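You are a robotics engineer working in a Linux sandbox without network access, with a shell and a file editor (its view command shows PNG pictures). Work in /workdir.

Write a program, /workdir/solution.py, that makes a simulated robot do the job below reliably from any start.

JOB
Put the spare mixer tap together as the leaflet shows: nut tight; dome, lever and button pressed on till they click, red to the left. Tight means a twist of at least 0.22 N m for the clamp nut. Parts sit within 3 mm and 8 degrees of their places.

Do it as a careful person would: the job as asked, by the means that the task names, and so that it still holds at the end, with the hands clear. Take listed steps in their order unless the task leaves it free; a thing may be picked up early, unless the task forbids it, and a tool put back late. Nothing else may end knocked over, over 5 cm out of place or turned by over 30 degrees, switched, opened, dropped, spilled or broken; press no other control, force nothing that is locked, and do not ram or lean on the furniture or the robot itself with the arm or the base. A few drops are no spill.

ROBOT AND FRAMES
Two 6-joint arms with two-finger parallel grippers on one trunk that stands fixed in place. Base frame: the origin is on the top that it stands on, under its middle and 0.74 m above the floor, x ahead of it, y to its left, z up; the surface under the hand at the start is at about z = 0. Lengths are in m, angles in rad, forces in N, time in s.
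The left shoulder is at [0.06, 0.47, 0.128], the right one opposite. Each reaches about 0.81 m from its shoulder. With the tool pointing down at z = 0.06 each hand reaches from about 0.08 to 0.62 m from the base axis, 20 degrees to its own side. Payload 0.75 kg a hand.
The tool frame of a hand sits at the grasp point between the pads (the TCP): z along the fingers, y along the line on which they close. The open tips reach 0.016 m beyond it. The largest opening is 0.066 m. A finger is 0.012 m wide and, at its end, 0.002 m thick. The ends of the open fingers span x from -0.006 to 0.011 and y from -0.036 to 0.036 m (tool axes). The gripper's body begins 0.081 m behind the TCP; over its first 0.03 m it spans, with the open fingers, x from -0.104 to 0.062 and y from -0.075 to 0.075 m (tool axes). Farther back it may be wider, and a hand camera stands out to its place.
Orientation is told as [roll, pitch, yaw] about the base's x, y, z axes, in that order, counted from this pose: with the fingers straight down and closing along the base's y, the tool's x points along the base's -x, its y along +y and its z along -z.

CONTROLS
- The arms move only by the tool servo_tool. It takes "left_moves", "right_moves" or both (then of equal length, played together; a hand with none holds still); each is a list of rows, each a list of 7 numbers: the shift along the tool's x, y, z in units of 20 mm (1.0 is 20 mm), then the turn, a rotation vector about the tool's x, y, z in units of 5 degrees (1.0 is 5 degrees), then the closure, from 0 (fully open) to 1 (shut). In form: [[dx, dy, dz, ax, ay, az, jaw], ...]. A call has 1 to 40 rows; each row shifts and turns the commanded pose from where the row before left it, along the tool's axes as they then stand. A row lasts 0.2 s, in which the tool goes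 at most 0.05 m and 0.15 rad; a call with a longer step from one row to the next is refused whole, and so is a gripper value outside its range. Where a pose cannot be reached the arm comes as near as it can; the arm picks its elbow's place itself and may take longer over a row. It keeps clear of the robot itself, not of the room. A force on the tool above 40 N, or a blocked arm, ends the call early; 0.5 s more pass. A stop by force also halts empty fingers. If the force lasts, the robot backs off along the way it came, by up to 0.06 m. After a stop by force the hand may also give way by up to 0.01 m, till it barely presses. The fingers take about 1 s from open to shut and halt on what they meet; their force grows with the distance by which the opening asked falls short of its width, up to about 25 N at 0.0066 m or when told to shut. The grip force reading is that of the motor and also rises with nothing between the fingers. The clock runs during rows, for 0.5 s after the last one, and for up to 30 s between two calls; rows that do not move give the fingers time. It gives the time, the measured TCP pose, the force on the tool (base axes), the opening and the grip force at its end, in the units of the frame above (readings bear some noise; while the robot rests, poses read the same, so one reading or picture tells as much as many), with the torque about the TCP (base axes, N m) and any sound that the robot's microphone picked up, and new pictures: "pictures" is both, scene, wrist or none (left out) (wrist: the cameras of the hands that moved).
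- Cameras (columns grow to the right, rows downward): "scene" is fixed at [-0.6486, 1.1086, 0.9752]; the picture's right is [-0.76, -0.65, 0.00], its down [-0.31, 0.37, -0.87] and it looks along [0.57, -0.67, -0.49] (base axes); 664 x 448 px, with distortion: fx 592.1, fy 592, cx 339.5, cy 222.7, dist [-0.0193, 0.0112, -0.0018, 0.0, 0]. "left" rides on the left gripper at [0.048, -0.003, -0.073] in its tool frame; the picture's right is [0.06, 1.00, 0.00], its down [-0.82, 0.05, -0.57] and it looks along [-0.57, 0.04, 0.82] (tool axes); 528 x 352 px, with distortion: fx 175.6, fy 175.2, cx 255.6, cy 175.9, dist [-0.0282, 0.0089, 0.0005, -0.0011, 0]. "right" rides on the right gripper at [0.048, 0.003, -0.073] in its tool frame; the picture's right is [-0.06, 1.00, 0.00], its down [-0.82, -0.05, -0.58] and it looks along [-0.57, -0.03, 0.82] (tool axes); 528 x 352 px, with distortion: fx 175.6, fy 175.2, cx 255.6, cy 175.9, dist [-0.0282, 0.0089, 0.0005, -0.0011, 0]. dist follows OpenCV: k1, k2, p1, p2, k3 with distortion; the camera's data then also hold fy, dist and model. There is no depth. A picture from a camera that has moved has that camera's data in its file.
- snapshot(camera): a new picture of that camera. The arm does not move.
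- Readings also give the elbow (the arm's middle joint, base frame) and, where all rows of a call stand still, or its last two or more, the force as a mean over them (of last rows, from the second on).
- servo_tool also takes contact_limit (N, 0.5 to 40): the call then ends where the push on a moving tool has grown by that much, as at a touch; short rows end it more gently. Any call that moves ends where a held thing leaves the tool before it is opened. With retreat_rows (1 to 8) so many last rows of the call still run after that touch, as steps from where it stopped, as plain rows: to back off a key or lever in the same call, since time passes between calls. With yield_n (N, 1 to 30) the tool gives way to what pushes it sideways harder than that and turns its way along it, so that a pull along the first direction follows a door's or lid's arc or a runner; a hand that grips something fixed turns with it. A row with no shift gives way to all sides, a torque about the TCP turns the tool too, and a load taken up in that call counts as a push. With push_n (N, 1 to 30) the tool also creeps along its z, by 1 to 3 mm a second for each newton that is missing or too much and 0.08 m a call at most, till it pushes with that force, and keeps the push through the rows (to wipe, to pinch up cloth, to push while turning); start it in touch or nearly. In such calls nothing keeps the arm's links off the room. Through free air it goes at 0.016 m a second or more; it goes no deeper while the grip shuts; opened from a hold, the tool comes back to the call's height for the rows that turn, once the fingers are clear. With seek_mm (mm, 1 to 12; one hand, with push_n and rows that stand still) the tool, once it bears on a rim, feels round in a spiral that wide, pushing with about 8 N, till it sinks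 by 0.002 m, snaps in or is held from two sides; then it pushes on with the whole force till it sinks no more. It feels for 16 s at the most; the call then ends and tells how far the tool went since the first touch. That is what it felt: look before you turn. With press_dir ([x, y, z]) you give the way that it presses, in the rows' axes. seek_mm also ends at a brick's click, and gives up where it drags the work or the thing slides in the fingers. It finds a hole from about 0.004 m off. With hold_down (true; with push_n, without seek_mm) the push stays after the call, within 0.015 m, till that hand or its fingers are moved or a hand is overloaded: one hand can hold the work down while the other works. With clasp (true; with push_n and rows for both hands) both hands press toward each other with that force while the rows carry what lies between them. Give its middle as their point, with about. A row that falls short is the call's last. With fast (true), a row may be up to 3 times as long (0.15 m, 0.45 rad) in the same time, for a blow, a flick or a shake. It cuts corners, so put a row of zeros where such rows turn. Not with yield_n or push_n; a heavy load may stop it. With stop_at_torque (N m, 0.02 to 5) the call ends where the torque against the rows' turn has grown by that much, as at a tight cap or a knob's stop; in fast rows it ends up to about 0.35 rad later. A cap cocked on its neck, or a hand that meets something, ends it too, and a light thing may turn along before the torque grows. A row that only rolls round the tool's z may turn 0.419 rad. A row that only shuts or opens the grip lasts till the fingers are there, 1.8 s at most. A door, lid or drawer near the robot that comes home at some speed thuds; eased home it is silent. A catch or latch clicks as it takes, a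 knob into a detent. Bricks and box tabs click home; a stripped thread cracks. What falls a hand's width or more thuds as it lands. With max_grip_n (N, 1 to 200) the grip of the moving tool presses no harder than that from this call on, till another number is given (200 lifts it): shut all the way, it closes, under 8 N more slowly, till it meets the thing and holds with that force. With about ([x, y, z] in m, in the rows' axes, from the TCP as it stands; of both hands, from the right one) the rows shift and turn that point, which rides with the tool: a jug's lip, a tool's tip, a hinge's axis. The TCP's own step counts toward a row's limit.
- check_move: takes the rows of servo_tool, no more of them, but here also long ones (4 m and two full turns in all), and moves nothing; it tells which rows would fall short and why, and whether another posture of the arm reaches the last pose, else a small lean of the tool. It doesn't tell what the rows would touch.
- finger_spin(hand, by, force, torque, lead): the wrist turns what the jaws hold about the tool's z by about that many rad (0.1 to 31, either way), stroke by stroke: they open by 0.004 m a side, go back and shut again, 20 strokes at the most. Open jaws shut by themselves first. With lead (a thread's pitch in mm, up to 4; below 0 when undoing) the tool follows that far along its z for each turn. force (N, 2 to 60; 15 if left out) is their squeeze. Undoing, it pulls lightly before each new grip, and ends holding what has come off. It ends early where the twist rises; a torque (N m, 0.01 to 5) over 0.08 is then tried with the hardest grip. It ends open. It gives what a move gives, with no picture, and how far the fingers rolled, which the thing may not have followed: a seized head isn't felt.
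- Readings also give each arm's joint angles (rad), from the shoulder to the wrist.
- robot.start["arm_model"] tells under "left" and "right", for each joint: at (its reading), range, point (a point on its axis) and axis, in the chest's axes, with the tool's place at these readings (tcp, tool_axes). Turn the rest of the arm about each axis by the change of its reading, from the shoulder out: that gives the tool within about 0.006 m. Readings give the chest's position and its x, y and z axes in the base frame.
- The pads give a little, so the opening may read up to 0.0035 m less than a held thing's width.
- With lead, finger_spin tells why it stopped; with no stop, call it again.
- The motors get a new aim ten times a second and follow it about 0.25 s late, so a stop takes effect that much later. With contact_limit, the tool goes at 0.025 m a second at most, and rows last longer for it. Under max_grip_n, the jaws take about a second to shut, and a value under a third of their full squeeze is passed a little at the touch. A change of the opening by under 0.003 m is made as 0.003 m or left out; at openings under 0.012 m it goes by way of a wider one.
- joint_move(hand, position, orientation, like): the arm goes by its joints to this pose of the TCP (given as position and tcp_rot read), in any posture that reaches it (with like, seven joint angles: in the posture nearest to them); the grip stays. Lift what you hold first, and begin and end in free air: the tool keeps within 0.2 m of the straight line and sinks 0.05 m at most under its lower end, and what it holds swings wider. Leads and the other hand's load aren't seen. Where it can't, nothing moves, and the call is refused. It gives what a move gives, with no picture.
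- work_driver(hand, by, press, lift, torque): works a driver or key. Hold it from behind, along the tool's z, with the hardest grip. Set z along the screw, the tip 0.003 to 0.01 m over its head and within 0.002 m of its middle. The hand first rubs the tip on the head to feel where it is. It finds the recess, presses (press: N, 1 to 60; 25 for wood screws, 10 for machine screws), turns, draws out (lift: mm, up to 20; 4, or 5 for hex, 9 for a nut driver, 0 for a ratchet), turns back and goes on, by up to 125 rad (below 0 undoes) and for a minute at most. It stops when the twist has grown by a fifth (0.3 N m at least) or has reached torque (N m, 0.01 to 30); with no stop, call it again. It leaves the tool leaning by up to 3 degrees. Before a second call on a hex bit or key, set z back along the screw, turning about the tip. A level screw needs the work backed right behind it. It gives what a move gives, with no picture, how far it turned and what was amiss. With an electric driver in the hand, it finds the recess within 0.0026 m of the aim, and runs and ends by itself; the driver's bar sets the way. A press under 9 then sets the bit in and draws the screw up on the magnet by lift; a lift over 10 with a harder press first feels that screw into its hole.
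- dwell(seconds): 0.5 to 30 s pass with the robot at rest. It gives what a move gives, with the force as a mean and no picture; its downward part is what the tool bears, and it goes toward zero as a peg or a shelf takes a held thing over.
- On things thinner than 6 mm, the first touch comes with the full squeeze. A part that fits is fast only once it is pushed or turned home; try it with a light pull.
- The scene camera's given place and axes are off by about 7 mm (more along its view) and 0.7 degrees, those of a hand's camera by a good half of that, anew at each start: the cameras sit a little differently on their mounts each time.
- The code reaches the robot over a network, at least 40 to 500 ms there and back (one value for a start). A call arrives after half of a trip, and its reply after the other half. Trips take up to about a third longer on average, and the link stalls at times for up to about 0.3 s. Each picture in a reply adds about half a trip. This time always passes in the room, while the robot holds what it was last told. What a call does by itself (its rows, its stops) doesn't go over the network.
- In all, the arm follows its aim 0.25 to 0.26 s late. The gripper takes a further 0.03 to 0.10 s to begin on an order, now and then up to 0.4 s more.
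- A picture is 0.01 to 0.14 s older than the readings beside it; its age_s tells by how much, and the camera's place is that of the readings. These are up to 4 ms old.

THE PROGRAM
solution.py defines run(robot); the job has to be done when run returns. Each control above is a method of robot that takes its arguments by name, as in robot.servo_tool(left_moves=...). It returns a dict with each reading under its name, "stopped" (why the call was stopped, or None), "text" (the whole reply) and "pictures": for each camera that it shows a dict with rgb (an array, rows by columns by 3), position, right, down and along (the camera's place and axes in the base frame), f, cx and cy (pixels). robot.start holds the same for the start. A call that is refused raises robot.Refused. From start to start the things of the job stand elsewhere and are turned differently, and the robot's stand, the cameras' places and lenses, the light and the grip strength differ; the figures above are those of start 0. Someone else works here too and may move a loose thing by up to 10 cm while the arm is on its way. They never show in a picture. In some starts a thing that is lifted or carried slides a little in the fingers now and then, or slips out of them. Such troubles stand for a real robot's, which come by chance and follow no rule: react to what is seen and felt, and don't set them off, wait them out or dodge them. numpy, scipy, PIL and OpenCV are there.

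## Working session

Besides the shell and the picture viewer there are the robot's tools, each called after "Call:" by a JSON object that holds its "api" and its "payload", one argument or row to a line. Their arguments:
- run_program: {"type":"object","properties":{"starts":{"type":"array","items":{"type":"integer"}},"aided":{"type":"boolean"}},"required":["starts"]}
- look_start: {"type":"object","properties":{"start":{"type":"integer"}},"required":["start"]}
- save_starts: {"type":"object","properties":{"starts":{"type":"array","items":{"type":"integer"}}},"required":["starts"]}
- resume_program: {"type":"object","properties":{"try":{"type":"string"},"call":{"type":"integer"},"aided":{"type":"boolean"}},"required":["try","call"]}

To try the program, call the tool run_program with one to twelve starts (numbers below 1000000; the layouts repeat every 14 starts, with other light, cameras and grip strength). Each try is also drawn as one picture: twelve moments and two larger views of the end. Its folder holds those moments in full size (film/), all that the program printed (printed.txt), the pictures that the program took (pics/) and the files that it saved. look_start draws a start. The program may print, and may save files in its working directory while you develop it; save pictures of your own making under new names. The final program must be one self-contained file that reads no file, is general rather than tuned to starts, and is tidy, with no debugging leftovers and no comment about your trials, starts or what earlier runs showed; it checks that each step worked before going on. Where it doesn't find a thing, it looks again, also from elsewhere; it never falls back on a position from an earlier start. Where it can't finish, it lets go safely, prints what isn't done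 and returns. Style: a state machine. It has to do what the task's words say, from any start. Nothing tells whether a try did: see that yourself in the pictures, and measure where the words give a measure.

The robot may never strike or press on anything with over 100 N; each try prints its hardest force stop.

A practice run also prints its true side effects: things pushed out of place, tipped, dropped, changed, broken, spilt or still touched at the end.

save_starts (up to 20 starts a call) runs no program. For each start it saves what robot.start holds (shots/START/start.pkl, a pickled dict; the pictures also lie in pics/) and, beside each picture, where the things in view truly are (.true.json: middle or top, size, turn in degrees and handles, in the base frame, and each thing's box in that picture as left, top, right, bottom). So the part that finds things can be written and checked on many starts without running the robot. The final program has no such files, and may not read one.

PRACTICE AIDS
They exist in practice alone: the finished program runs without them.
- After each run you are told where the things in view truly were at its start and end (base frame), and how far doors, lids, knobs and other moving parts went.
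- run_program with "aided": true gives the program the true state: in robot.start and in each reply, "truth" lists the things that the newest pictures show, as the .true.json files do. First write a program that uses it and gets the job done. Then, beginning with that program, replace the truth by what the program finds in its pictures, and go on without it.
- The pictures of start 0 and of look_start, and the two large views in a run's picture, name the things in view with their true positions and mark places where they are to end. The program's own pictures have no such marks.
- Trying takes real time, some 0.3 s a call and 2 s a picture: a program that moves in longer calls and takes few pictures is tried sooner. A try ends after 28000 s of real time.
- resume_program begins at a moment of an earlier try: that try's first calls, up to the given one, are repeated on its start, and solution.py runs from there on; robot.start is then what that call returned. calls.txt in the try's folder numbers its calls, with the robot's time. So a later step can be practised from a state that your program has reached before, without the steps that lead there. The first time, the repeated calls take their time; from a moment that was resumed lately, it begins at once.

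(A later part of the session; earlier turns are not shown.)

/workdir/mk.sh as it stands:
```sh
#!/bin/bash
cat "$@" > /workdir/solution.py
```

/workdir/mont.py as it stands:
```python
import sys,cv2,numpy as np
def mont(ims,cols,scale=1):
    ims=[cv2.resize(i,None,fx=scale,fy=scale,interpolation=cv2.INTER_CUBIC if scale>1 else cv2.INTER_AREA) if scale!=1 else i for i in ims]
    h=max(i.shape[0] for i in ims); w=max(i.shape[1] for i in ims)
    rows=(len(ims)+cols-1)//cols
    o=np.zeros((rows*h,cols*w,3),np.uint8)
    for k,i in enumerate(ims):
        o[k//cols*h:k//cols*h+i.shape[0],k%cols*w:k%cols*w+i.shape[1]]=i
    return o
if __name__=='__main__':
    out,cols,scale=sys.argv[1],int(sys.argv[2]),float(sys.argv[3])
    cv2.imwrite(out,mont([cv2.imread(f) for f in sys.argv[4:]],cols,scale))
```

```bash
cd /workdir; cat > kin.py <<'E'
import numpy as np
from scipy.spatial.transform import Rotation as Rot
R0=np.diag([-1.0,1.0,-1.0])
def rpy2R(r): return Rot.from_euler('xyz',r).as_matrix()@R0
def rv2R(v):
    v=np.asarray(v,float); a=np.linalg.norm(v)
    if a<1e-12: return np.eye(3)
    x,y,z=v/a; K=np.array([[0,-z,y],[z,0,-x],[-y,x,0]])
    return np.eye(3)+np.sin(a)*K+(1-np.cos(a))*K@K
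def R2rv(R): return Rot.from_matrix(R).as_rotvec()
IDX=[0,1,3,4,5,6]
class Kin:
    def __init__(s,start,side):
        m=start['arm_model'][side]; c=np.array(start['chest position'])
        s.q0=np.array(m['at'])[IDX]; s.pt=np.array(m['point'])[IDX]+c
        s.ax=np.array(m['axis'])[IDX]; s.ax/=np.linalg.norm(s.ax,axis=1)[:,None]
        s.tcp=np.array(m['tcp'])+c; s.R=Rot.from_matrix(np.array(m['tool_axes']).T).as_matrix(); s.range=np.array(m['range'])[IDX]
    def fk(s,q):
        R=np.eye(3); t=np.zeros(3); P=[];A=[]
        for i in range(6):
            p=R@s.pt[i]+t; a=R@s.ax[i]; P.append(p);A.append(a)
            D=rv2R(a*(q[i]-s.q0[i])); R=D@R; t=D@(t-p)+p
        p=R@s.tcp+t; P=np.array(P);A=np.array(A)
        J=np.vstack([np.cross(A,p-P).T,A.T])
        s.P=P; s.A=A
        return p,R@s.R,J
    def ik(s,p,R,q):
        q=np.array(q,float)
        for i in range(40):
            pp,RR,J=s.fk(q); e=np.r_[p-pp,R2rv(R@RR.T)]
            if np.abs(e).max()<1e-7: break
            d=np.linalg.solve(J.T@J+1e-7*np.eye(6),J.T@e); q+=d*min(1,0.3/np.abs(d).max())
        return q
E
python3 - <<'E'
import pickle,numpy as np
from kin import *
np.set_printoptions(precision=1,suppress=True,linewidth=200)
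L=pickle.load(open('runs/003_start0/log.pkl','rb'))
st=L[0][2]; K=Kin(st,'left')
cp=np.array(st['left_position']); cR=rpy2R(st['left_tcp_rot']); qp=None
for i,(n,k,r,_) in enumerate(L[:73]):
    if 'left_moves' not in k: continue
    for row in k['left_moves']:
        cp=cp+cR@np.array(row[:3])*0.02; cR=cR@rv2R(np.radians(np.array(row[3:6])*5))
    q=np.array(r['left_joint angles'])[IDX]; p,R,J=K.fk(q)
    qm=K.ik(np.array(r['left_position']),rpy2R(r['left_tcp_rot']),q)
    qc=K.ik(cp,cR,q)
    tau=J.T@np.r_[r['left_force'],r['left_ft_torque']]
    if i<40: print(i,len(k['left_moves']),'fkerr',(p-r['left_position'])*1e3,'dq',(q-qp)*1e3 if qp is not None else '','q-qc',(q-qc)*1e3,'tau',tau.round(2)*10,'reach' in r['text'])
    qp=q
E
```

```text
2 4 fkerr [-0.5 -0.2  0.2] dq  q-qc [ -5.5 -81.6 126.1  -3.7 -57.6  -6. ] tau [ 2.2 12.1 22.8  1.6 28.1 -0.9] True
3 1 fkerr [-0.4 -0.2  0.5] dq [  0. -14.  96.   0. -40.   0.] q-qc [  -2.2 -143.2  327.8   -3.7 -155.6   -2.8] tau [  2.6 -16.3 -44.    1.8 -53.5  -0.5] False
4 3 fkerr [ 0.   0.1 -0.4] dq [ 32. -20.  63. -49. -66.   8.] q-qc [ -6.1 -55.6 157.4  -0.7 -68.1  -6.5] tau [ -1.2 -27.9 -56.8  -0.4 -59.2  -0.3] False
5 3 fkerr [-0.1 -0.4  0.4] dq [ 14.  -7.  22.   0. -16.  14.] q-qc [ -5.4 -60.1 165.5  -0.5 -73.4  -6.2] tau [  0.2 -28.4 -61.4  -0.  -63.9  -0.5] False
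6 1 fkerr [-0.5  0.   0.6] dq [ 0. -4.  0.  0.  2.  0.] q-qc [ -6.8 -52.9 146.7   1.5 -62.8  -4.6] tau [-3.7 33.  28.   0.4 13.5 -0.6] False
7 3 fkerr [-0.7 -0.2  0.8] dq [  3.  -5. -40.   0.  16.   2.] q-qc [ -5.5 -70.8 126.5   1.4 -53.9  -4. ] tau [-4.2 33.5 47.4  0.7 42.6 -0.5] False
8 1 fkerr [-0.8 -0.2  0.5] dq [ 11.   0. -21. -21.  17.  17.] q-qc [ -4.   -6.9 -18.   -3.7  15.2  -9. ] tau [-3.2 33.7 51.8  1.2 50.1 -1. ] False
9 1 fkerr [-0.2 -0.2  0.2] dq [ -9.  33. -54.   0.  26. -10.] q-qc [ -1.2  21.3 -71.4  -4.   46.3  -7.6] tau [ 0.9 31.3 42.6  2.2 41.4 -0. ] False
10 3 fkerr [-0.5 -0.3 -0. ] dq [   2.   70. -141.  -13.   65.   -4.] q-qc [ -5.  -37.7  42.1  -0.4 -14.4  -6.3] tau [-6.3 -4.3 -1.2 -1.4  1.9 -0.5] False
11 1 fkerr [-0.6 -0.1 -0.2] dq [0. 0. 3. 0. 0. 0.] q-qc [ -4.5 -30.5   0.   -3.2  23.4 -10. ] tau [ -2.8 -18.2  -9.2  -0.7  -0.1  -0.4] True
12 1 fkerr [-0.4 -0.2  0.5] dq [  0. -12.  23.   0. -12.   2.] q-qc [ -3.7 -26.3   0.   -3.6   6.7  11.6] tau [-3.6 -6.2  0.7 -0.4  6.5 -0.4] True
13 1 fkerr [-0. -0.  0.] dq [ -2. -21. 119.  -1. -62.  -2.] q-qc [-0.  10.   0.  -6.3  6.6  9.7] tau [  5.7 -17.2 -39.3   0.5 -47.5  -0.3] False
14 1 fkerr [ 0.1 -0.3 -0.1] dq [ -2. -35.  71.   0. -33.   0.] q-qc [-0.3 11.9  0.  -7.2 10.1 11.7] tau [  8.9 -30.6 -56.3   0.5 -57.9  -0.3] False
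15 3 fkerr [-0.4 -0.   0.3] dq [ -9.  -9. -89.   0.  60. -15.] q-qc [  2.5 -25.    0.   -6.   10.2  13.6] tau [-1.  27.4 40.2  1.5 41.4 -0.3] False
16 3 fkerr [ 0.  -0.   0.3] dq [-1.  0. -2.  0.  1.  0.] q-qc [ -0.2 -26.3   0.   -4.9   7.6  14. ] tau [-2.1 16.2 33.1  0.9 39.3 -0.1] False
17 1 fkerr [-0.1 -0.5 -0.8] dq [0. 9. 4. 0. 2. 0.] q-qc [ -1.9 -13.1   0.   -4.8   9.3  12.4] tau [ -1.3 -18.2 -24.6  -0.6 -23.7  -0.1] False
18 3 fkerr [0.  0.  1.2] dq [  0.   3.  43.   0. -24.  -2.] q-qc [-3.2  8.4 -0.  -3.2  9.5  7.2] tau [  6.7 -22.2 -47.3   1.3 -53.8  -0.4] False
19 3 fkerr [ 0.1 -0.   0.8] dq [  0. -14.  32.  -2. -16.   2.] q-qc [-2.3  9.5  0.  -5.7 10.4  8.6] tau [  8.5 -24.2 -52.8   1.3 -58.3  -0.3] False
20 1 fkerr [-0.2 -0.4  0.3] dq [ 0. -1.  3.  0. -2.  0.] q-qc [ 0.4 10.9  0.  -7.5 13.2 13. ] tau [  1.5  14.   -4.5   0.7 -17.5   0.2] False
21 1 fkerr [-0.5 -0.3 -0.2] dq [  0. -11.  23.   0. -12.   0.] q-qc [ 0.8 10.6  0.  -7.9 13.5 12.2] tau [  7.9 -25.7 -54.6   0.6 -58.    0.2] False
22 1 fkerr [-0.5 -0.5 -0. ] dq [  -7.   40. -157.    2.   92.  -33.] q-qc [  0.6 -25.9   0.   -6.1  11.3  13.9] tau [-0.5 19.8 27.3  1.4 29.4 -0.2] False
23 3 fkerr [-0.1  0.2  0.5] dq [ -2.   9. -21.   0.  11.  -2.] q-qc [ -0.5 -26.6   0.   -5.7  11.2  13.9] tau [ -0.7 -17.3 -10.2  -0.1  -2.3  -0. ] False
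24 3 fkerr [-0.6  0.1  0.3] dq [  0.   5. -12.   0.   7.  -9.] q-qc [ -5.6 -17.6   0.  -12.3   8.   18.6] tau [ 0.5  3.5 12.6  1.4 19.1 -0.3] True
25 3 fkerr [ 0.  -0.3 -0.2] dq [  0.  51. -67.  -4.  38.  -5.] q-qc [ -9.5  -1.2   0.  -15.9  13.3  12.2] tau [-2.2  6.6  4.2 -0.2  2.   0. ] True
26 3 fkerr [0.2 0.  0.2] dq [  0. -37.  58.   0. -28.   5.] q-qc [-15.4 -13.1   0.   -7.8   4.4  10.8] tau [-2.2  8.2 14.2  0.9 18.  -0.4] False
27 1 fkerr [ 0.  -0.2  0.5] dq [ -5.  16. -40.  -2.  16. -10.] q-qc [-10.6 -12.4  -0.   -9.2  -3.3  12.8] tau [ 4.   2.9 -0.2  2.  -3.  -0.3] False
28 3 fkerr [-0.4 -0.4  0.9] dq [  0.  28. -25.  13.   0.   3.] q-qc [-12.4   7.6   0.   -3.4  -4.8  13.1] tau [-1.  32.7 15.7 -0.5 -1.   0.1] False
29 3 fkerr [-0.5 -0.6  0.8] dq [ 0.  1.  7.  0.  0. -2.] q-qc [-11.7  10.9  -0.   -4.4  -0.1  12.2] tau [-2.1 27.2 11.8 -0.9 -3.2  0.2] True
30 1 fkerr [ 0.2 -0.1  0.4] dq [ 10. -43.  51. -13. -30.   7.] q-qc [-15.7 -25.5   0.   -3.   -7.1  13.7] tau [-0.  -4.3  3.2  0.7  9.6 -0.3] False
31 3 fkerr [-0.5 -0.1  0.3] dq [  18.  -75.  227.   -1. -111.   30.] q-qc [-13.2   9.9   0.   -7.5  -3.5  16.5] tau [  1.6 -26.3 -56.2  -2.2 -59.2   0.1] False
32 1 fkerr [-0.4 -0.2  0.8] dq [ -4. -30.  72.  -9. -42. -16.] q-qc [  -7.1 -285.1  600.     8.4 -301.7   56.1] tau [ 10.6 -32.6 -64.4   2.5 -60.4  -0.1] False
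33 1 fkerr [0.  0.1 0.5] dq [ -3. -24.  50.  -2. -26.  -3.] q-qc [  -7.9 -284.2  600.     5.9 -302.6   52.6] tau [ 10.3 -29.9 -67.9   1.7 -63.6  -0. ] False
34 1 fkerr [-0.2 -0.   0.4] dq [ 0. -2. -7.  0.  8.  2.] q-qc [  -9.5 -285.5  600.     5.7 -302.    55. ] tau [-7.  43.5 34.1  0.4 11.6  0.2] False
35 3 fkerr [-0.2 -0.1  0.2] dq [ 0.  0. -2.  0.  2.  0.] q-qc [  -9.1 -284.1  600.     6.1 -303.4   56. ] tau [  0.4   9.3 -11.2   1.  -21.5   0. ] False
36 1 fkerr [-0.1 -0.1  0.8] dq [ 0. -7.  7.  0.  0. -2.] q-qc [  -9.6 -283.7  600.     4.1 -300.8   52.6] tau [  5.8 -32.9 -69.7  -0.1 -64.1  -0.2] False
37 3 fkerr [-0.3 -0.3 -0.6] dq [ 5. -5.  6.  0.  0.  2.] q-qc [ -10.3 -283.5  600.     4.  -300.5   48.8] tau [  1.1 -25.  -64.5  -2.  -62.7  -0.3] False
38 3 fkerr [-0.  -0.2 -0.8] dq [  0.  -5. -47.   0.  33.   0.] q-qc [  -9.8 -301.4  600.     2.8 -299.3   49.8] tau [-2.4 36.8 40.8  1.  26.3  0.1] False
39 3 fkerr [-0.2 -0.  -0. ] dq [  0.  -4. -28.   0.  13.   0.] q-qc [  -8.9 -319.   600.     3.  -300.5   52.1] tau [-5.3 44.2 63.7  0.7 52.4  0.6] False
```

```bash
cd /workdir; cat kin.py > base.py; cat >> base.py <<'E'
import cv2,pickle,time
def ori(yaw,tilt=0.0,roll=0.0): return rv2R([0,0,yaw])@rv2R([0,-tilt,0])@rv2R([roll,0,0])@R0
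class Log:
    def __init__(s,robot):
        s._r=robot; s.start=robot.start; s.Refused=robot.Refused; s.log=[('start',{},robot.start,None)]; s.note=None
    def __getattr__(s,n):
        f=getattr(s._r,n)
        def g(**k):
            r=f(**k); s.log.append((n,k,r,s.note)); return r
        return g
    def save(s): pickle.dump(s.log,open('log.pkl','wb'))
def extra(r): return [l for l in r['text'].split('\n') if not l.startswith(('time_s','left_','right_','chest','stops so far'))and 'joints allow' not in l]
class Arm:
    def __init__(s,robot,side):
        s.robot=robot; s.side=side; s.K=Kin(robot.start,side); s.take(robot.start); s.jaw=0.0
        s.cp=s.p.copy(); s.cR=s.R.copy(); s.a=np.zeros(3)
    def take(s,r):
        s.r=r; s.p=np.array(r[s.side+'_position']); s.R=rpy2R(r[s.side+'_tcp_rot']); s.q=np.array(r[s.side+'_joint angles'])[IDX]
    def radial(s,p): return np.arctan2(p[1]-s.K.pt[1][1],p[0]-s.K.pt[1][0])
    def go(s,p,a=None,pics=None,step=0.04,hold=0,n=1,**kw):
        p=np.array(p,float); a=s.a if a is None else np.r_[a,0,0][:3].astype(float)
        n=max(n,int(np.ceil(np.linalg.norm(p-s.cp)/step)),int(np.ceil(np.linalg.norm(a-s.a)/0.125)))
        rows=[]; p0=s.cp.copy(); q=s.q; cp,cR=s.cp,s.cR
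        for i in range(1,n+1):
            pp=p0+(p-p0)*i/n; RR=ori(*(s.a+(a-s.a)*i/n))
            q=s.K.ik(pp,RR,q)
            if np.linalg.norm(s.K.fk(q)[0]-pp)>1e-3 or q[2]<0.4 or abs(q[5])>2.95: print('UNREACHABLE',s.side,p,a,q); return
            rows.append([*map(float,cR.T@(pp-cp)/0.02),*map(float,np.degrees(R2rv(cR.T@RR))/5),float(s.jaw)]); cp,cR=pp,RR
        rows+=[[0,0,0,0,0,0,float(s.jaw)]]*hold
        if pics: kw['pictures']=pics
        s.robot.note=(s.side,cp,cR)
        while len(rows)>40:
            s.robot.servo_tool(**{s.side+'_moves':rows[:30]}); rows=rows[30:]
        r=s.robot.servo_tool(**{s.side+'_moves':rows},**kw)
        s.cp,s.cR,s.a=cp,cR,a; s.take(r)
        if extra(r): print(len(s.robot.log)-1,s.side,extra(r))
        if 'now the measured' in r['text']: s.cp,s.cR=s.p.copy(),s.R.copy()
        return r
def run(robot):
    robot=Log(robot)
    try: run2(robot)
    finally: robot.save()
E
cat > e2.py <<'E'
def run2(robot):
    L=Arm(robot,'left'); Rr=Arm(robot,'right')
    rng=np.random.default_rng(0)
    B=np.array([t for t in robot.start['truth'] if t['name']=='tap body'][0]['centre'])*[1,1,0]
    Rr.go([0.25,-0.35,0.22],[0,0,0])
    for A in (L,Rr):
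        c=B+[0,0,0.165]; a0=np.array([A.radial(c),0.38,0])
        A.go(c+[0,0,0.02],a0)
        p=c.copy(); a=np.zeros(3)
        for i in range(60):
            sc=rng.choice([0.001,0.003,0.008])
            p=c+np.clip(p-c+rng.normal(size=3)*sc,-0.015,0.015)
            a=np.clip(a+rng.normal(size=3)*sc*3*(i%2),-0.05,0.05)
            A.go(p,a+a0,hold=int(rng.choice([0,0,2])),pics='wrist' if i%4==0 else None)
        for tilt,dy in ((0.38,-0.8),(0.38,0.8),(0.7,0.0),(0.7,-0.9),(0.7,0.9),(0.9,0)):
            yaw=a0[0]+dy; u=np.array([np.cos(yaw),np.sin(yaw),0])
            A.go(B+[0,0,0.17]-u*0.03*(tilt>0.5),[yaw,tilt])
            A.go(B+[0,0,0.145 if tilt<0.5 else 0.125]-u*0.04*(tilt>0.5),hold=1,pics='wrist')
            A.go(B+[0,0,0.17]-u*0.03*(tilt>0.5))
        if A is L:
            L.go([0.3,0.2,0.18],[0,0,0])
            for p,a in (([0.26,0.176,0.05],[0]),([0.345,0.177,0.05],[0]),([0.44,0.266,0.1],[0]),([0.425,0.26,0.09],[-1.57,0.3]),([0.36,0.28,0.09],[-1.57,0.6]),([0.215,0.373,0.04],[0]),([0.35,0.24,0.2],[0])):
                L.go([p[0],p[1],0.14],a); L.go(p,pics='wrist',hold=1); L.go([p[0],p[1],0.14])
            L.go([0.25,0.35,0.22],[0,0,0])
    Rr.go([0.3,-0.2,0.18],[0,0,0])
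    for p,a in (([0.265,-0.229,0.05],[0]),([0.35,-0.23,0.055],[0]),([0.44,-0.232,0.06],[0]),([0.435,-0.32,0.1],[0]),([0.422,-0.33,0.1],[1.57,0.6]),([0.335,-0.318,0.065],[0]),([0.3,-0.33,0.065],[1.57,0.6]),([0.35,-0.27,0.2],[0])):
        Rr.go([p[0],p[1],0.14],a); Rr.go(p,pics='wrist',hold=1); Rr.go([p[0],p[1],0.14])
E
./mk.sh base.py e2.py
```

```text
(no output)
```

Call:
{"api": "run_program", "payload": {
  "starts": [0],
  "aided": true
}}

```text
start 0: the program ran to its end; ended at 259 s after 207 calls; force stops 0; side effects: none; picture: runs/004_start0/film.png
truly, at the start (base frame, m): tap body middle [0.352, -0.004, 0.054], turned -153.0 degrees; base seal middle [0.241, 0.176, 0.014], turned -89.0 degrees; chrome plinth middle [0.249, -0.229, 0.009], turned -91.0 degrees; bearing ring middle [0.329, 0.177, 0.015], turned -89.0 degrees; swivel spout middle [0.36, 0.266, 0.033], turned -89.0 degrees; bearing ring middle [0.417, 0.179, 0.015], turned -89.0 degrees; tap cartridge middle [0.422, -0.32, 0.036], turned -91.0 degrees; clamp nut middle [0.337, -0.23, 0.012], turned -91.0 degrees; chrome dome middle [0.425, -0.232, 0.015], turned -91.0 degrees; tap lever middle [0.288, -0.318, 0.018], turned -91.0 degrees; index button middle [0.2, 0.373, 0.006], turned -87.0 degrees; green tray middle [0.328, 0.221, 0.013], turned -89.0 degrees; yellow tray middle [0.336, -0.274, 0.006], turned -91.0 degrees; tap leaflet middle [0.607, 0.014, 0.133], turned -90.0 degrees
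truly, at the end (base frame, m): tap body middle [0.352, -0.004, 0.054], turned -153.0 degrees; base seal middle [0.241, 0.176, 0.014], turned -89.0 degrees; chrome plinth middle [0.249, -0.229, 0.009], turned -91.0 degrees; bearing ring middle [0.329, 0.177, 0.015], turned -89.0 degrees; swivel spout middle [0.36, 0.266, 0.033], turned -89.0 degrees; bearing ring middle [0.417, 0.179, 0.015], turned -89.0 degrees; tap cartridge middle [0.422, -0.32, 0.036], turned -91.0 degrees; clamp nut middle [0.337, -0.23, 0.012], turned -91.0 degrees; chrome dome middle [0.425, -0.232, 0.015], turned -91.0 degrees; tap lever middle [0.288, -0.318, 0.018], turned -91.0 degrees; yellow tray middle [0.336, -0.274, 0.006], turned -91.0 degrees; green tray middle [0.328, 0.221, 0.013], turned -89.0 degrees; yellow tea towel middle [0.288, -0.587, 0.028], its own corners [[0.285, -0.63, 0.001], [0.256, -0.708, 0.001], [0.338, -0.592, 0.001], [0.334, -0.453, 0.001]], 19% lying open; tap leaflet middle [0.607, 0.014, 0.133], turned -90.0 degrees; orange t-shirt middle [0.159, 0.714, 0.032], its own corners (two of the hem, then the upper outer ends) [[0.071, 0.706, 0.002], [0.144, 0.719, 0.001], [0.204, 0.616, 0.001], [0.1, 0.79, 0.001]], the middle of its top edge [0.246, 0.691, 0.002], 21% lying open
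```

```bash
cd /workdir; cat > sysid.py <<'E'
import pickle,numpy as np,sys
from kin import *
np.set_printoptions(precision=1,suppress=True,linewidth=200)
L=pickle.load(open(sys.argv[1]+'/log.pkl','rb'))
st=L[0][2]
for side in ('left','right'):
  K=Kin(st,side); qp=None; D=[]
  for i,(n,k,r,note) in enumerate(L):
    if not note or note[0]!=side: continue
    q=np.array(r[side+'_joint angles'])[IDX]; p,R,J=K.fk(q)
    qm=K.ik(np.array(r[side+'_position']),rpy2R(r[side+'_tcp_rot']),q)
    qc=K.ik(note[1],note[2],q)
    if qp is not None: D.append((qm-qp,qm-qc,k[side+'_moves'][-1][:6]==[0]*6,qm,i))
    if side=='left' and i<26: print(i,len(k['left_moves']),'fkerr',(p-r['left_position'])*1e3,'dq',(qm-qp)*1e3 if qp is not None else '','q-qc',(qm-qc)*1e3)
    qp=qm
  dq=np.array([d[0] for d in D])*1e3;e=np.array([d[1] for d in D])*1e3; h=np.array([d[2] for d in D]); Q=np.array([d[3] for d in D]); I=np.array([d[4] for d in D])
  for j in range(6):
    for nm,m in (('sysid',np.arange(len(D))<60),('rest',np.arange(len(D))>=60)):
      print(side,j,nm,*[f'{t}: n={mm.sum()} {e[mm,j].mean():.1f}+-{e[mm,j].std():.1f}' for t,mm in (('up',m&(dq[:,j]>3)),('dn',m&(dq[:,j]<-3)),('uph',m&h&(dq[:,j]>3)),('dnh',m&h&(dq[:,j]<-3))) if mm.any()],sep=' | ')
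E
python3 sysid.py runs/004_start0
python3 - <<'E'
import cv2,glob
from mont import mont
f=sorted(glob.glob('/workdir/runs/004_start0/pics/*.png')); print([x.split('/')[-1][:-4] for x in f])
E
```

```text
2 9 fkerr [-1.  -0.2 -0.2] dq  q-qc [ 4.5 -9.9 -2.2 -8.1 11.2  9.4]
3 1 fkerr [-0.8 -0.4  0.3] dq [ -6.5   2.3  71.9   3.5 -67.3  -7. ] q-qc [  1.7   8.2 -19.5  -6.1  17.3   6.5]
4 3 fkerr [-0.3  0.2 -0.2] dq [ 16.5  39.7 -61.9  -1.1  56.2   9.1] q-qc [ -0.4 -11.5   9.9  -5.8  -8.3  -3.5]
5 3 fkerr [-0.2 -0.4 -0.4] dq [13.2  1.2  3.8 -2.6 -4.  13.4] q-qc [ -1.9 -14.1  11.5  -3.3  -6.3  -5.9]
6 1 fkerr [-0.1 -0.2 -0.5] dq [-0.2  0.5 -1.1  3.7  0.6  0.2] q-qc [ -1.9 -10.8   8.7  -2.6  -6.8  -4.5]
7 3 fkerr [-0.8 -0.2  0.5] dq [  0.   10.1 -14.1  -1.1   3.    0.4] q-qc [ -3.8 -12.8  12.6  -3.   -9.7  -6.1]
8 1 fkerr [-0.2 -0.2  0.9] dq [ 11.7   3.4  -8.8 -20.2  13.3  33.7] q-qc [-3.1 -7.   7.6 -0.2 -3.7 -4.1]
9 1 fkerr [-0.  -0.3  0.4] dq [ -9.1   4.1  -5.3   0.6  -0.9 -10.7] q-qc [ 0.8 -8.4  3.2 -4.1  0.4 -0.9]
10 3 fkerr [-0.4 -0.3  0.3] dq [  1.6  17.5 -26.9  -7.5   9.9  11.6] q-qc [-1.5 -6.5  2.1 -4.5 -0.3 -1. ]
11 1 fkerr [ 0.1 -0.1 -0.1] dq [-3.4 13.6 -7.9  1.5  1.2 -3.7] q-qc [ 3.6 -9.5  4.2 -5.8  7.5  4.2]
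12 1 fkerr [-0.1 -0.1  0.3] dq [-9.6 -0.5 -1.4 20.7 -3.1 -9. ] q-qc [ 1.9 -6.1 11.  -4.8 -1.  -1.3]
13 1 fkerr [ 0.2 -0.1  0.3] dq [-5.9  0.3 -5.8  4.   0.3 -7.1] q-qc [  2.5   0.4 -11.3  -3.1   9.7  -1.4]
14 1 fkerr [-0.1 -0.3  0.9] dq [-2.   1.4 13.   1.  -5.4 -2.1] q-qc [ 4.3  8.1 -8.  -7.6  6.7  3.9]
15 3 fkerr [-0.5 -0.3 -0.1] dq [-12.3  -2.5  -1.    4.2  15.5 -12.2] q-qc [ 5.5 12.5 14.1 -8.  -7.9  6. ]
16 3 fkerr [-0.4 -0.9 -0.2] dq [-0.6 -0.  -6.9  0.2  7.  -0.7] q-qc [ 3.6 11.2  9.9 -8.2 -1.9  1.4]
17 1 fkerr [-0.8 -0.6  0.4] dq [-0.1 -1.4  1.5 -0.  -2.  -0.2] q-qc [ 1.6 14.8  6.3 -7.5 -3.9 -0.7]
18 3 fkerr [-1.1 -0.4  0.6] dq [-0.3  1.4 -1.7  0.1  0.3 -0.3] q-qc [ 0.5 18.5 -6.2 -6.5  3.3 -3.2]
19 3 fkerr [-0.6 -0.6  0.5] dq [ 0.5 -0.1  8.3 -0.1 -4.2  0.6] q-qc [ 2.1 20.3 -3.6 -6.9  2.8 -1.5]
20 1 fkerr [-0.1  0.1 -0.2] dq [-0.7 -0.6  1.   0.2 -0.4 -0.7] q-qc [  5.2  20.7  -3.8 -12.    2.3   7.2]
21 1 fkerr [ 0.1  0.4 -0. ] dq [-1.7  0.9  1.2  0.5 -2.1 -1.8] q-qc [  4.   22.1  -5.5 -11.6   2.5   6. ]
22 1 fkerr [-0.5  0.  -0.1] dq [-15.1  -0.7   0.2  29.6  -0.   -9.6] q-qc [ 2.4 21.2  2.9 -4.9  5.1  5.5]
23 3 fkerr [-0.5  0.  -0.5] dq [ 0.6 -1.6  1.9 -1.7 -4.2 -0.9] q-qc [ 4.  20.3  4.7 -6.9  0.2  5.7]
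24 3 fkerr [-0.4 -0.4  0.2] dq [ -0.1  -1.1 -54.1  15.4  33.3 -11. ] q-qc [ 0.8 -0.6 11.6 -4.  -5.7  1. ]
25 3 fkerr [-0.5 -0.2 -0.1] dq [  1.9   7.9 -37.2   0.6  19.3   0.5] q-qc [-2.1 -9.6  5.6 -1.4 -0.5 -4.3]
left | 0 | sysid | up: n=12 -2.4+-1.3 | dn: n=11 2.8+-1.3 | uph: n=7 -1.8+-0.9 | dnh: n=1 5.5+-0.0
left | 0 | rest | up: n=7 0.6+-3.1 | dn: n=16 2.8+-3.7 | uph: n=1 -0.5+-0.0 | dnh: n=4 2.1+-2.8
left | 1 | sysid | up: n=11 -10.7+-2.9 | dn: n=8 31.8+-1.3 | uph: n=6 -11.8+-3.2 | dnh: n=3 31.0+-0.5
left | 1 | rest | up: n=17 -14.3+-3.5 | dn: n=14 13.5+-10.7 | uph: n=11 -13.1+-3.6
left | 2 | sysid | up: n=23 -8.3+-6.8 | dn: n=18 7.4+-7.1 | uph: n=10 -5.2+-7.8 | dnh: n=11 9.8+-5.6
left | 2 | rest | up: n=20 -7.9+-6.5 | dn: n=20 13.9+-5.5 | uph: n=12 -8.9+-4.1 | dnh: n=1 20.5+-0.0
left | 3 | sysid | up: n=11 -5.2+-2.7 | dn: n=10 -1.2+-2.6 | uph: n=3 -5.8+-1.7 | dnh: n=6 -2.1+-3.0
left | 3 | rest | up: n=17 -6.9+-11.8 | dn: n=9 -5.0+-22.1 | uph: n=6 -1.6+-10.8 | dnh: n=3 -24.4+-27.6
left | 4 | sysid | up: n=14 -2.9+-3.2 | dn: n=18 4.8+-5.7 | uph: n=9 -2.8+-3.6 | dnh: n=11 3.3+-5.6
left | 4 | rest | up: n=22 -9.5+-4.8 | dn: n=19 4.1+-7.1 | uph: n=1 -16.1+-0.0 | dnh: n=12 5.7+-4.4
left | 5 | sysid | up: n=12 -2.8+-3.6 | dn: n=15 3.5+-4.3 | uph: n=8 -1.9+-3.5 | dnh: n=3 4.7+-2.7
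left | 5 | rest | up: n=14 1.9+-18.7 | dn: n=20 6.5+-8.9 | uph: n=4 16.8+-28.8 | dnh: n=6 4.1+-8.6
right | 0 | sysid | up: n=13 -1.4+-1.2 | dn: n=12 4.2+-1.4 | uph: n=2 -1.2+-0.0 | dnh: n=4 3.7+-1.5
right | 0 | rest | up: n=10 -2.1+-1.7 | dn: n=11 2.2+-3.1 | uph: n=2 -0.6+-1.0 | dnh: n=2 -0.3+-2.5
right | 1 | sysid | up: n=10 -11.3+-2.2 | dn: n=7 20.0+-14.4 | uph: n=4 -10.9+-1.9 | dnh: n=3 26.4+-2.3
right | 1 | rest | up: n=18 -12.8+-3.2 | dn: n=19 12.8+-15.4 | uph: n=12 -11.5+-3.1 | dnh: n=1 12.9+-0.0
right | 2 | sysid | up: n=16 -4.0+-6.0 | dn: n=22 9.3+-5.9 | uph: n=7 -1.5+-5.9 | dnh: n=4 8.3+-4.2
right | 2 | rest | up: n=21 -4.9+-7.1 | dn: n=22 12.0+-4.5 | uph: n=13 -7.0+-3.5 | dnh: n=1 16.7+-0.0
right | 3 | sysid | up: n=12 -6.5+-2.6 | dn: n=13 -2.5+-3.4 | uph: n=1 -2.8+-0.0 | dnh: n=5 -3.7+-1.6
right | 3 | rest | up: n=12 -0.1+-9.3 | dn: n=13 -1.5+-22.4 | uph: n=5 4.7+-7.9 | dnh: n=4 -20.1+-31.6
right | 4 | sysid | up: n=22 -2.8+-4.3 | dn: n=13 4.4+-4.2 | uph: n=4 -1.7+-2.1 | dnh: n=3 3.7+-2.0
right | 4 | rest | up: n=23 -6.8+-3.9 | dn: n=20 4.7+-4.9 | uph: n=1 -11.1+-0.0 | dnh: n=13 6.1+-4.2
right | 5 | sysid | up: n=16 -2.1+-2.8 | dn: n=21 3.5+-4.0 | uph: n=2 -0.1+-0.1 | dnh: n=7 2.1+-4.6
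right | 5 | rest | up: n=19 -1.6+-19.3 | dn: n=16 0.3+-8.2 | uph: n=6 10.9+-28.4 | dnh: n=6 -4.1+-7.0
['000_left', '000_right', '000_scene', '003_left', '008_left', '013_left', '018_left', '022_left', '027_left', '032_left', '037_left', '041_left', '046_left', '051_left', '056_left', '060_left', '065_left', '070_left', '076_left', '080_left', '083_left', '087_left', '091_left', '095_left', '100_left', '103_left', '107_left', '111_left', '114_left', '118_left', '122_left', '126_right', '131_right', '136_right', '140_right', '145_right', '149_right', '154_right', '158_right', '162_right', '167_right', '171_right', '176_right', '180_right', '185_right', '189_right', '194_right', '198_right', '201_right', '205_right', '208_right', '212_right', '216_right', '219_right', '223_right', '226_right', '230_right', '233_right', '236_right', '240_right']
```

```bash
cd /workdir; python3 - <<'E'
import cv2
from mont import mont
P='runs/004_start0/pics/'
ims=[cv2.imread(P+f+'.png') for f in ('003_left','080_left','083_left','087_left','091_left','095_left','100_left','126_right','205_right')]
cv2.imwrite('v/a.png',mont(ims,3,1.25))
E
```

```text
(no output)
```

View /workdir/v/a.png

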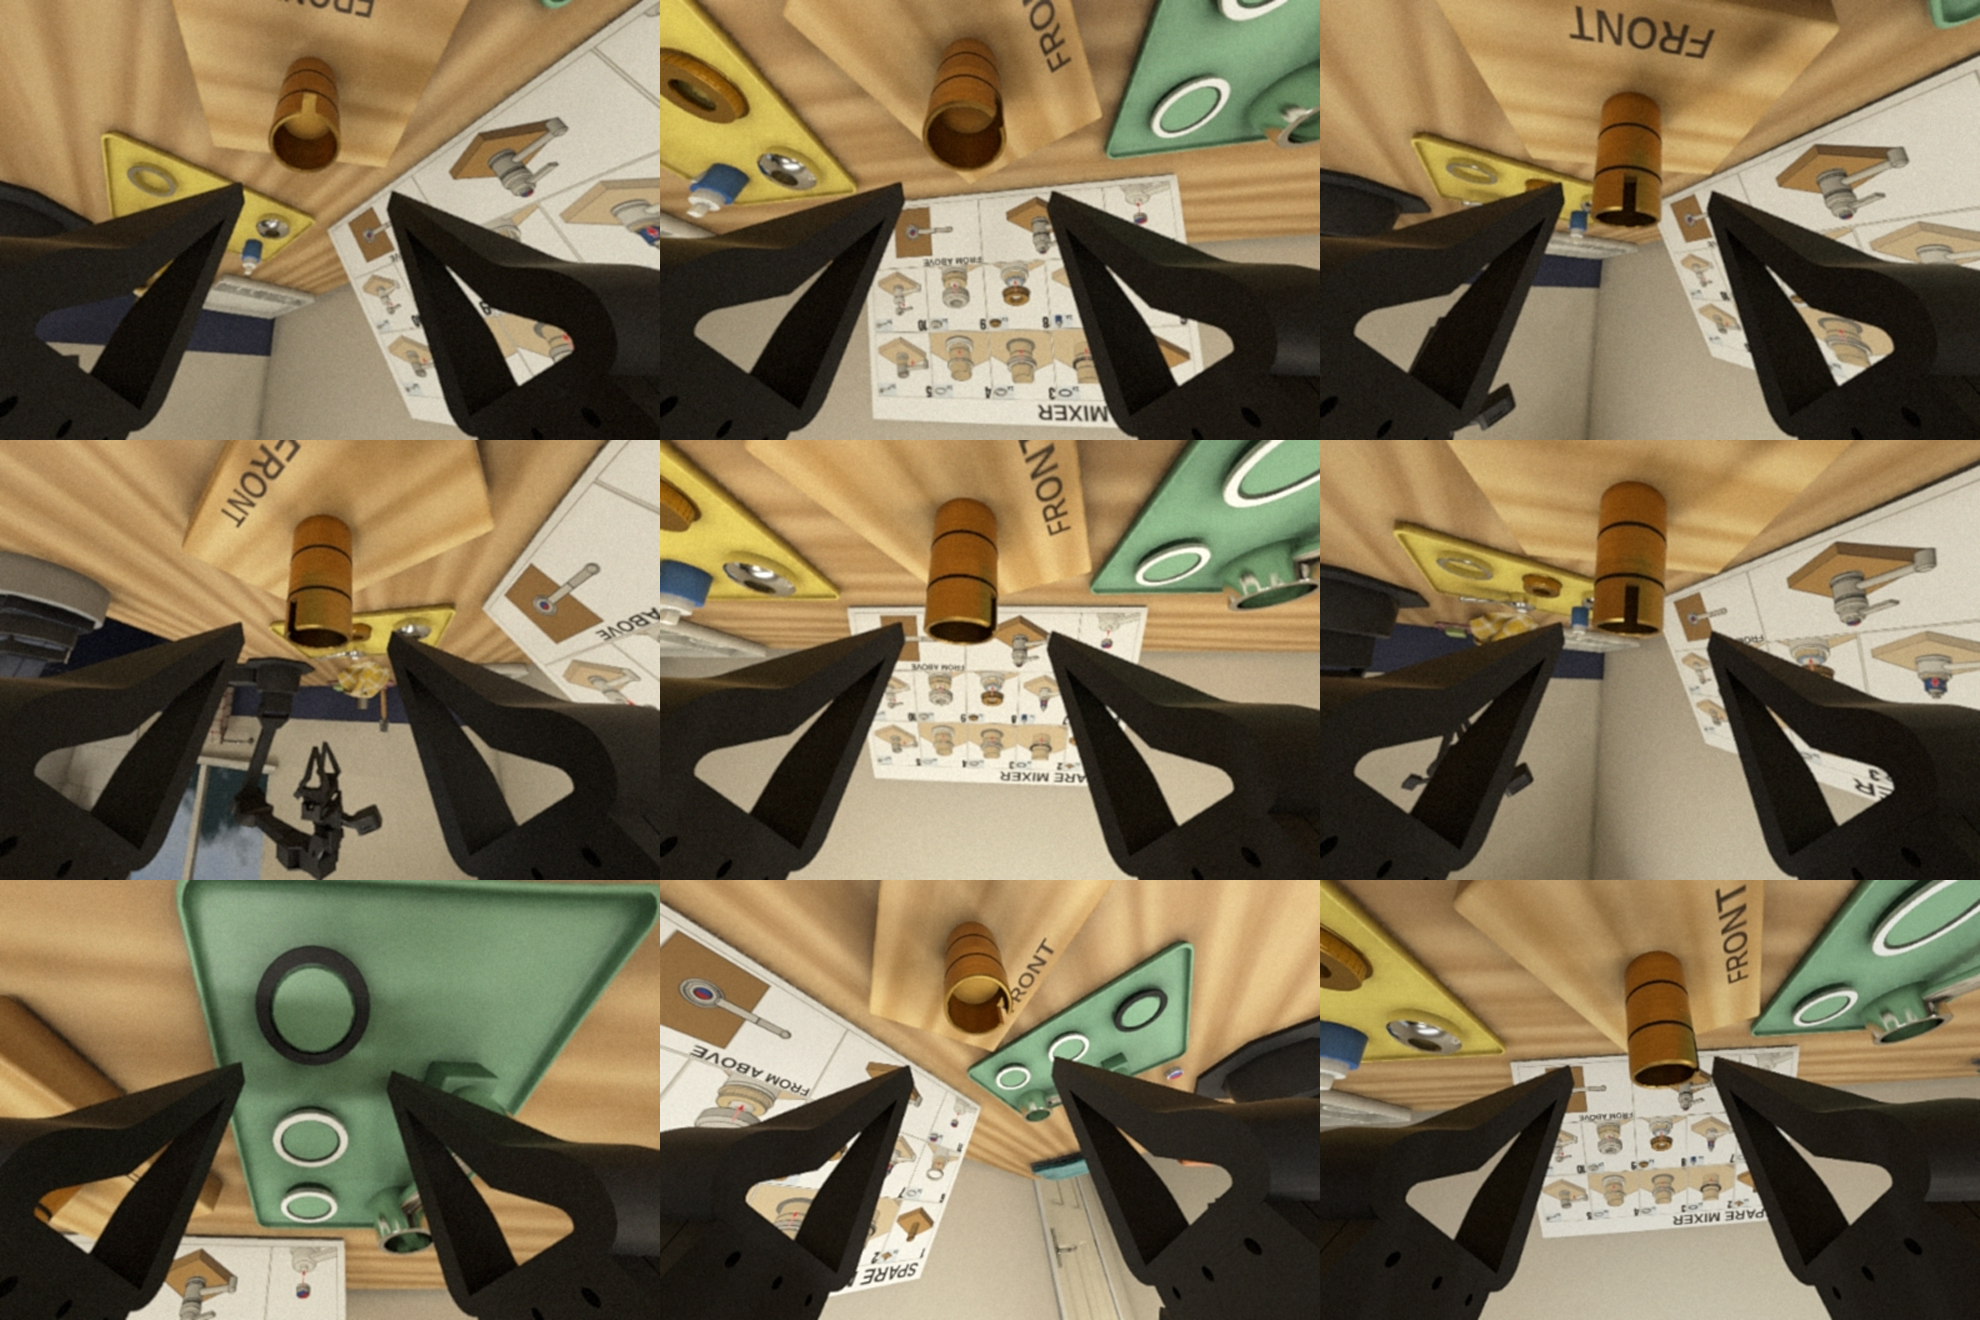

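```bash
cd /workdir; cat > crop.py <<'E'
import sys,cv2,numpy as np
from mont import mont
# usage: out cols scale file:x0,y0,w,h ...
out,cols,scale=sys.argv[1],int(sys.argv[2]),float(sys.argv[3]); ims=[]
for a in sys.argv[4:]:
    f,b=a.split(':'); x,y,w,h=map(int,b.split(',')); ims.append(cv2.imread(f)[y:y+h,x:x+w])
cv2.imwrite(out,mont(ims,cols,scale))
E
P=runs/004_start0/pics; python3 crop.py v/a.png 4 3.2 $P/003_left.png:170,10,150,150 $P/095_left.png:170,20,150,150 $P/100_left.png:170,30,150,150 $P/103_left.png:170,20,150,150 $P/107_left.png:170,20,150,150 $P/111_left.png:170,40,150,150 $P/118_left.png:170,20,150,150 $P/216_right.png:170,20,150,150 $P/219_right.png:170,20,150,150 $P/223_right.png:170,20,150,150 $P/226_right.png:170,40,150,150 $P/230_right.png:170,50,150,150
python3 mont.py v/b.png 2 1.5 $P/114_left.png $P/122_left.png $P/236_right.png $P/240_right.png
```

```text
(no output)
```

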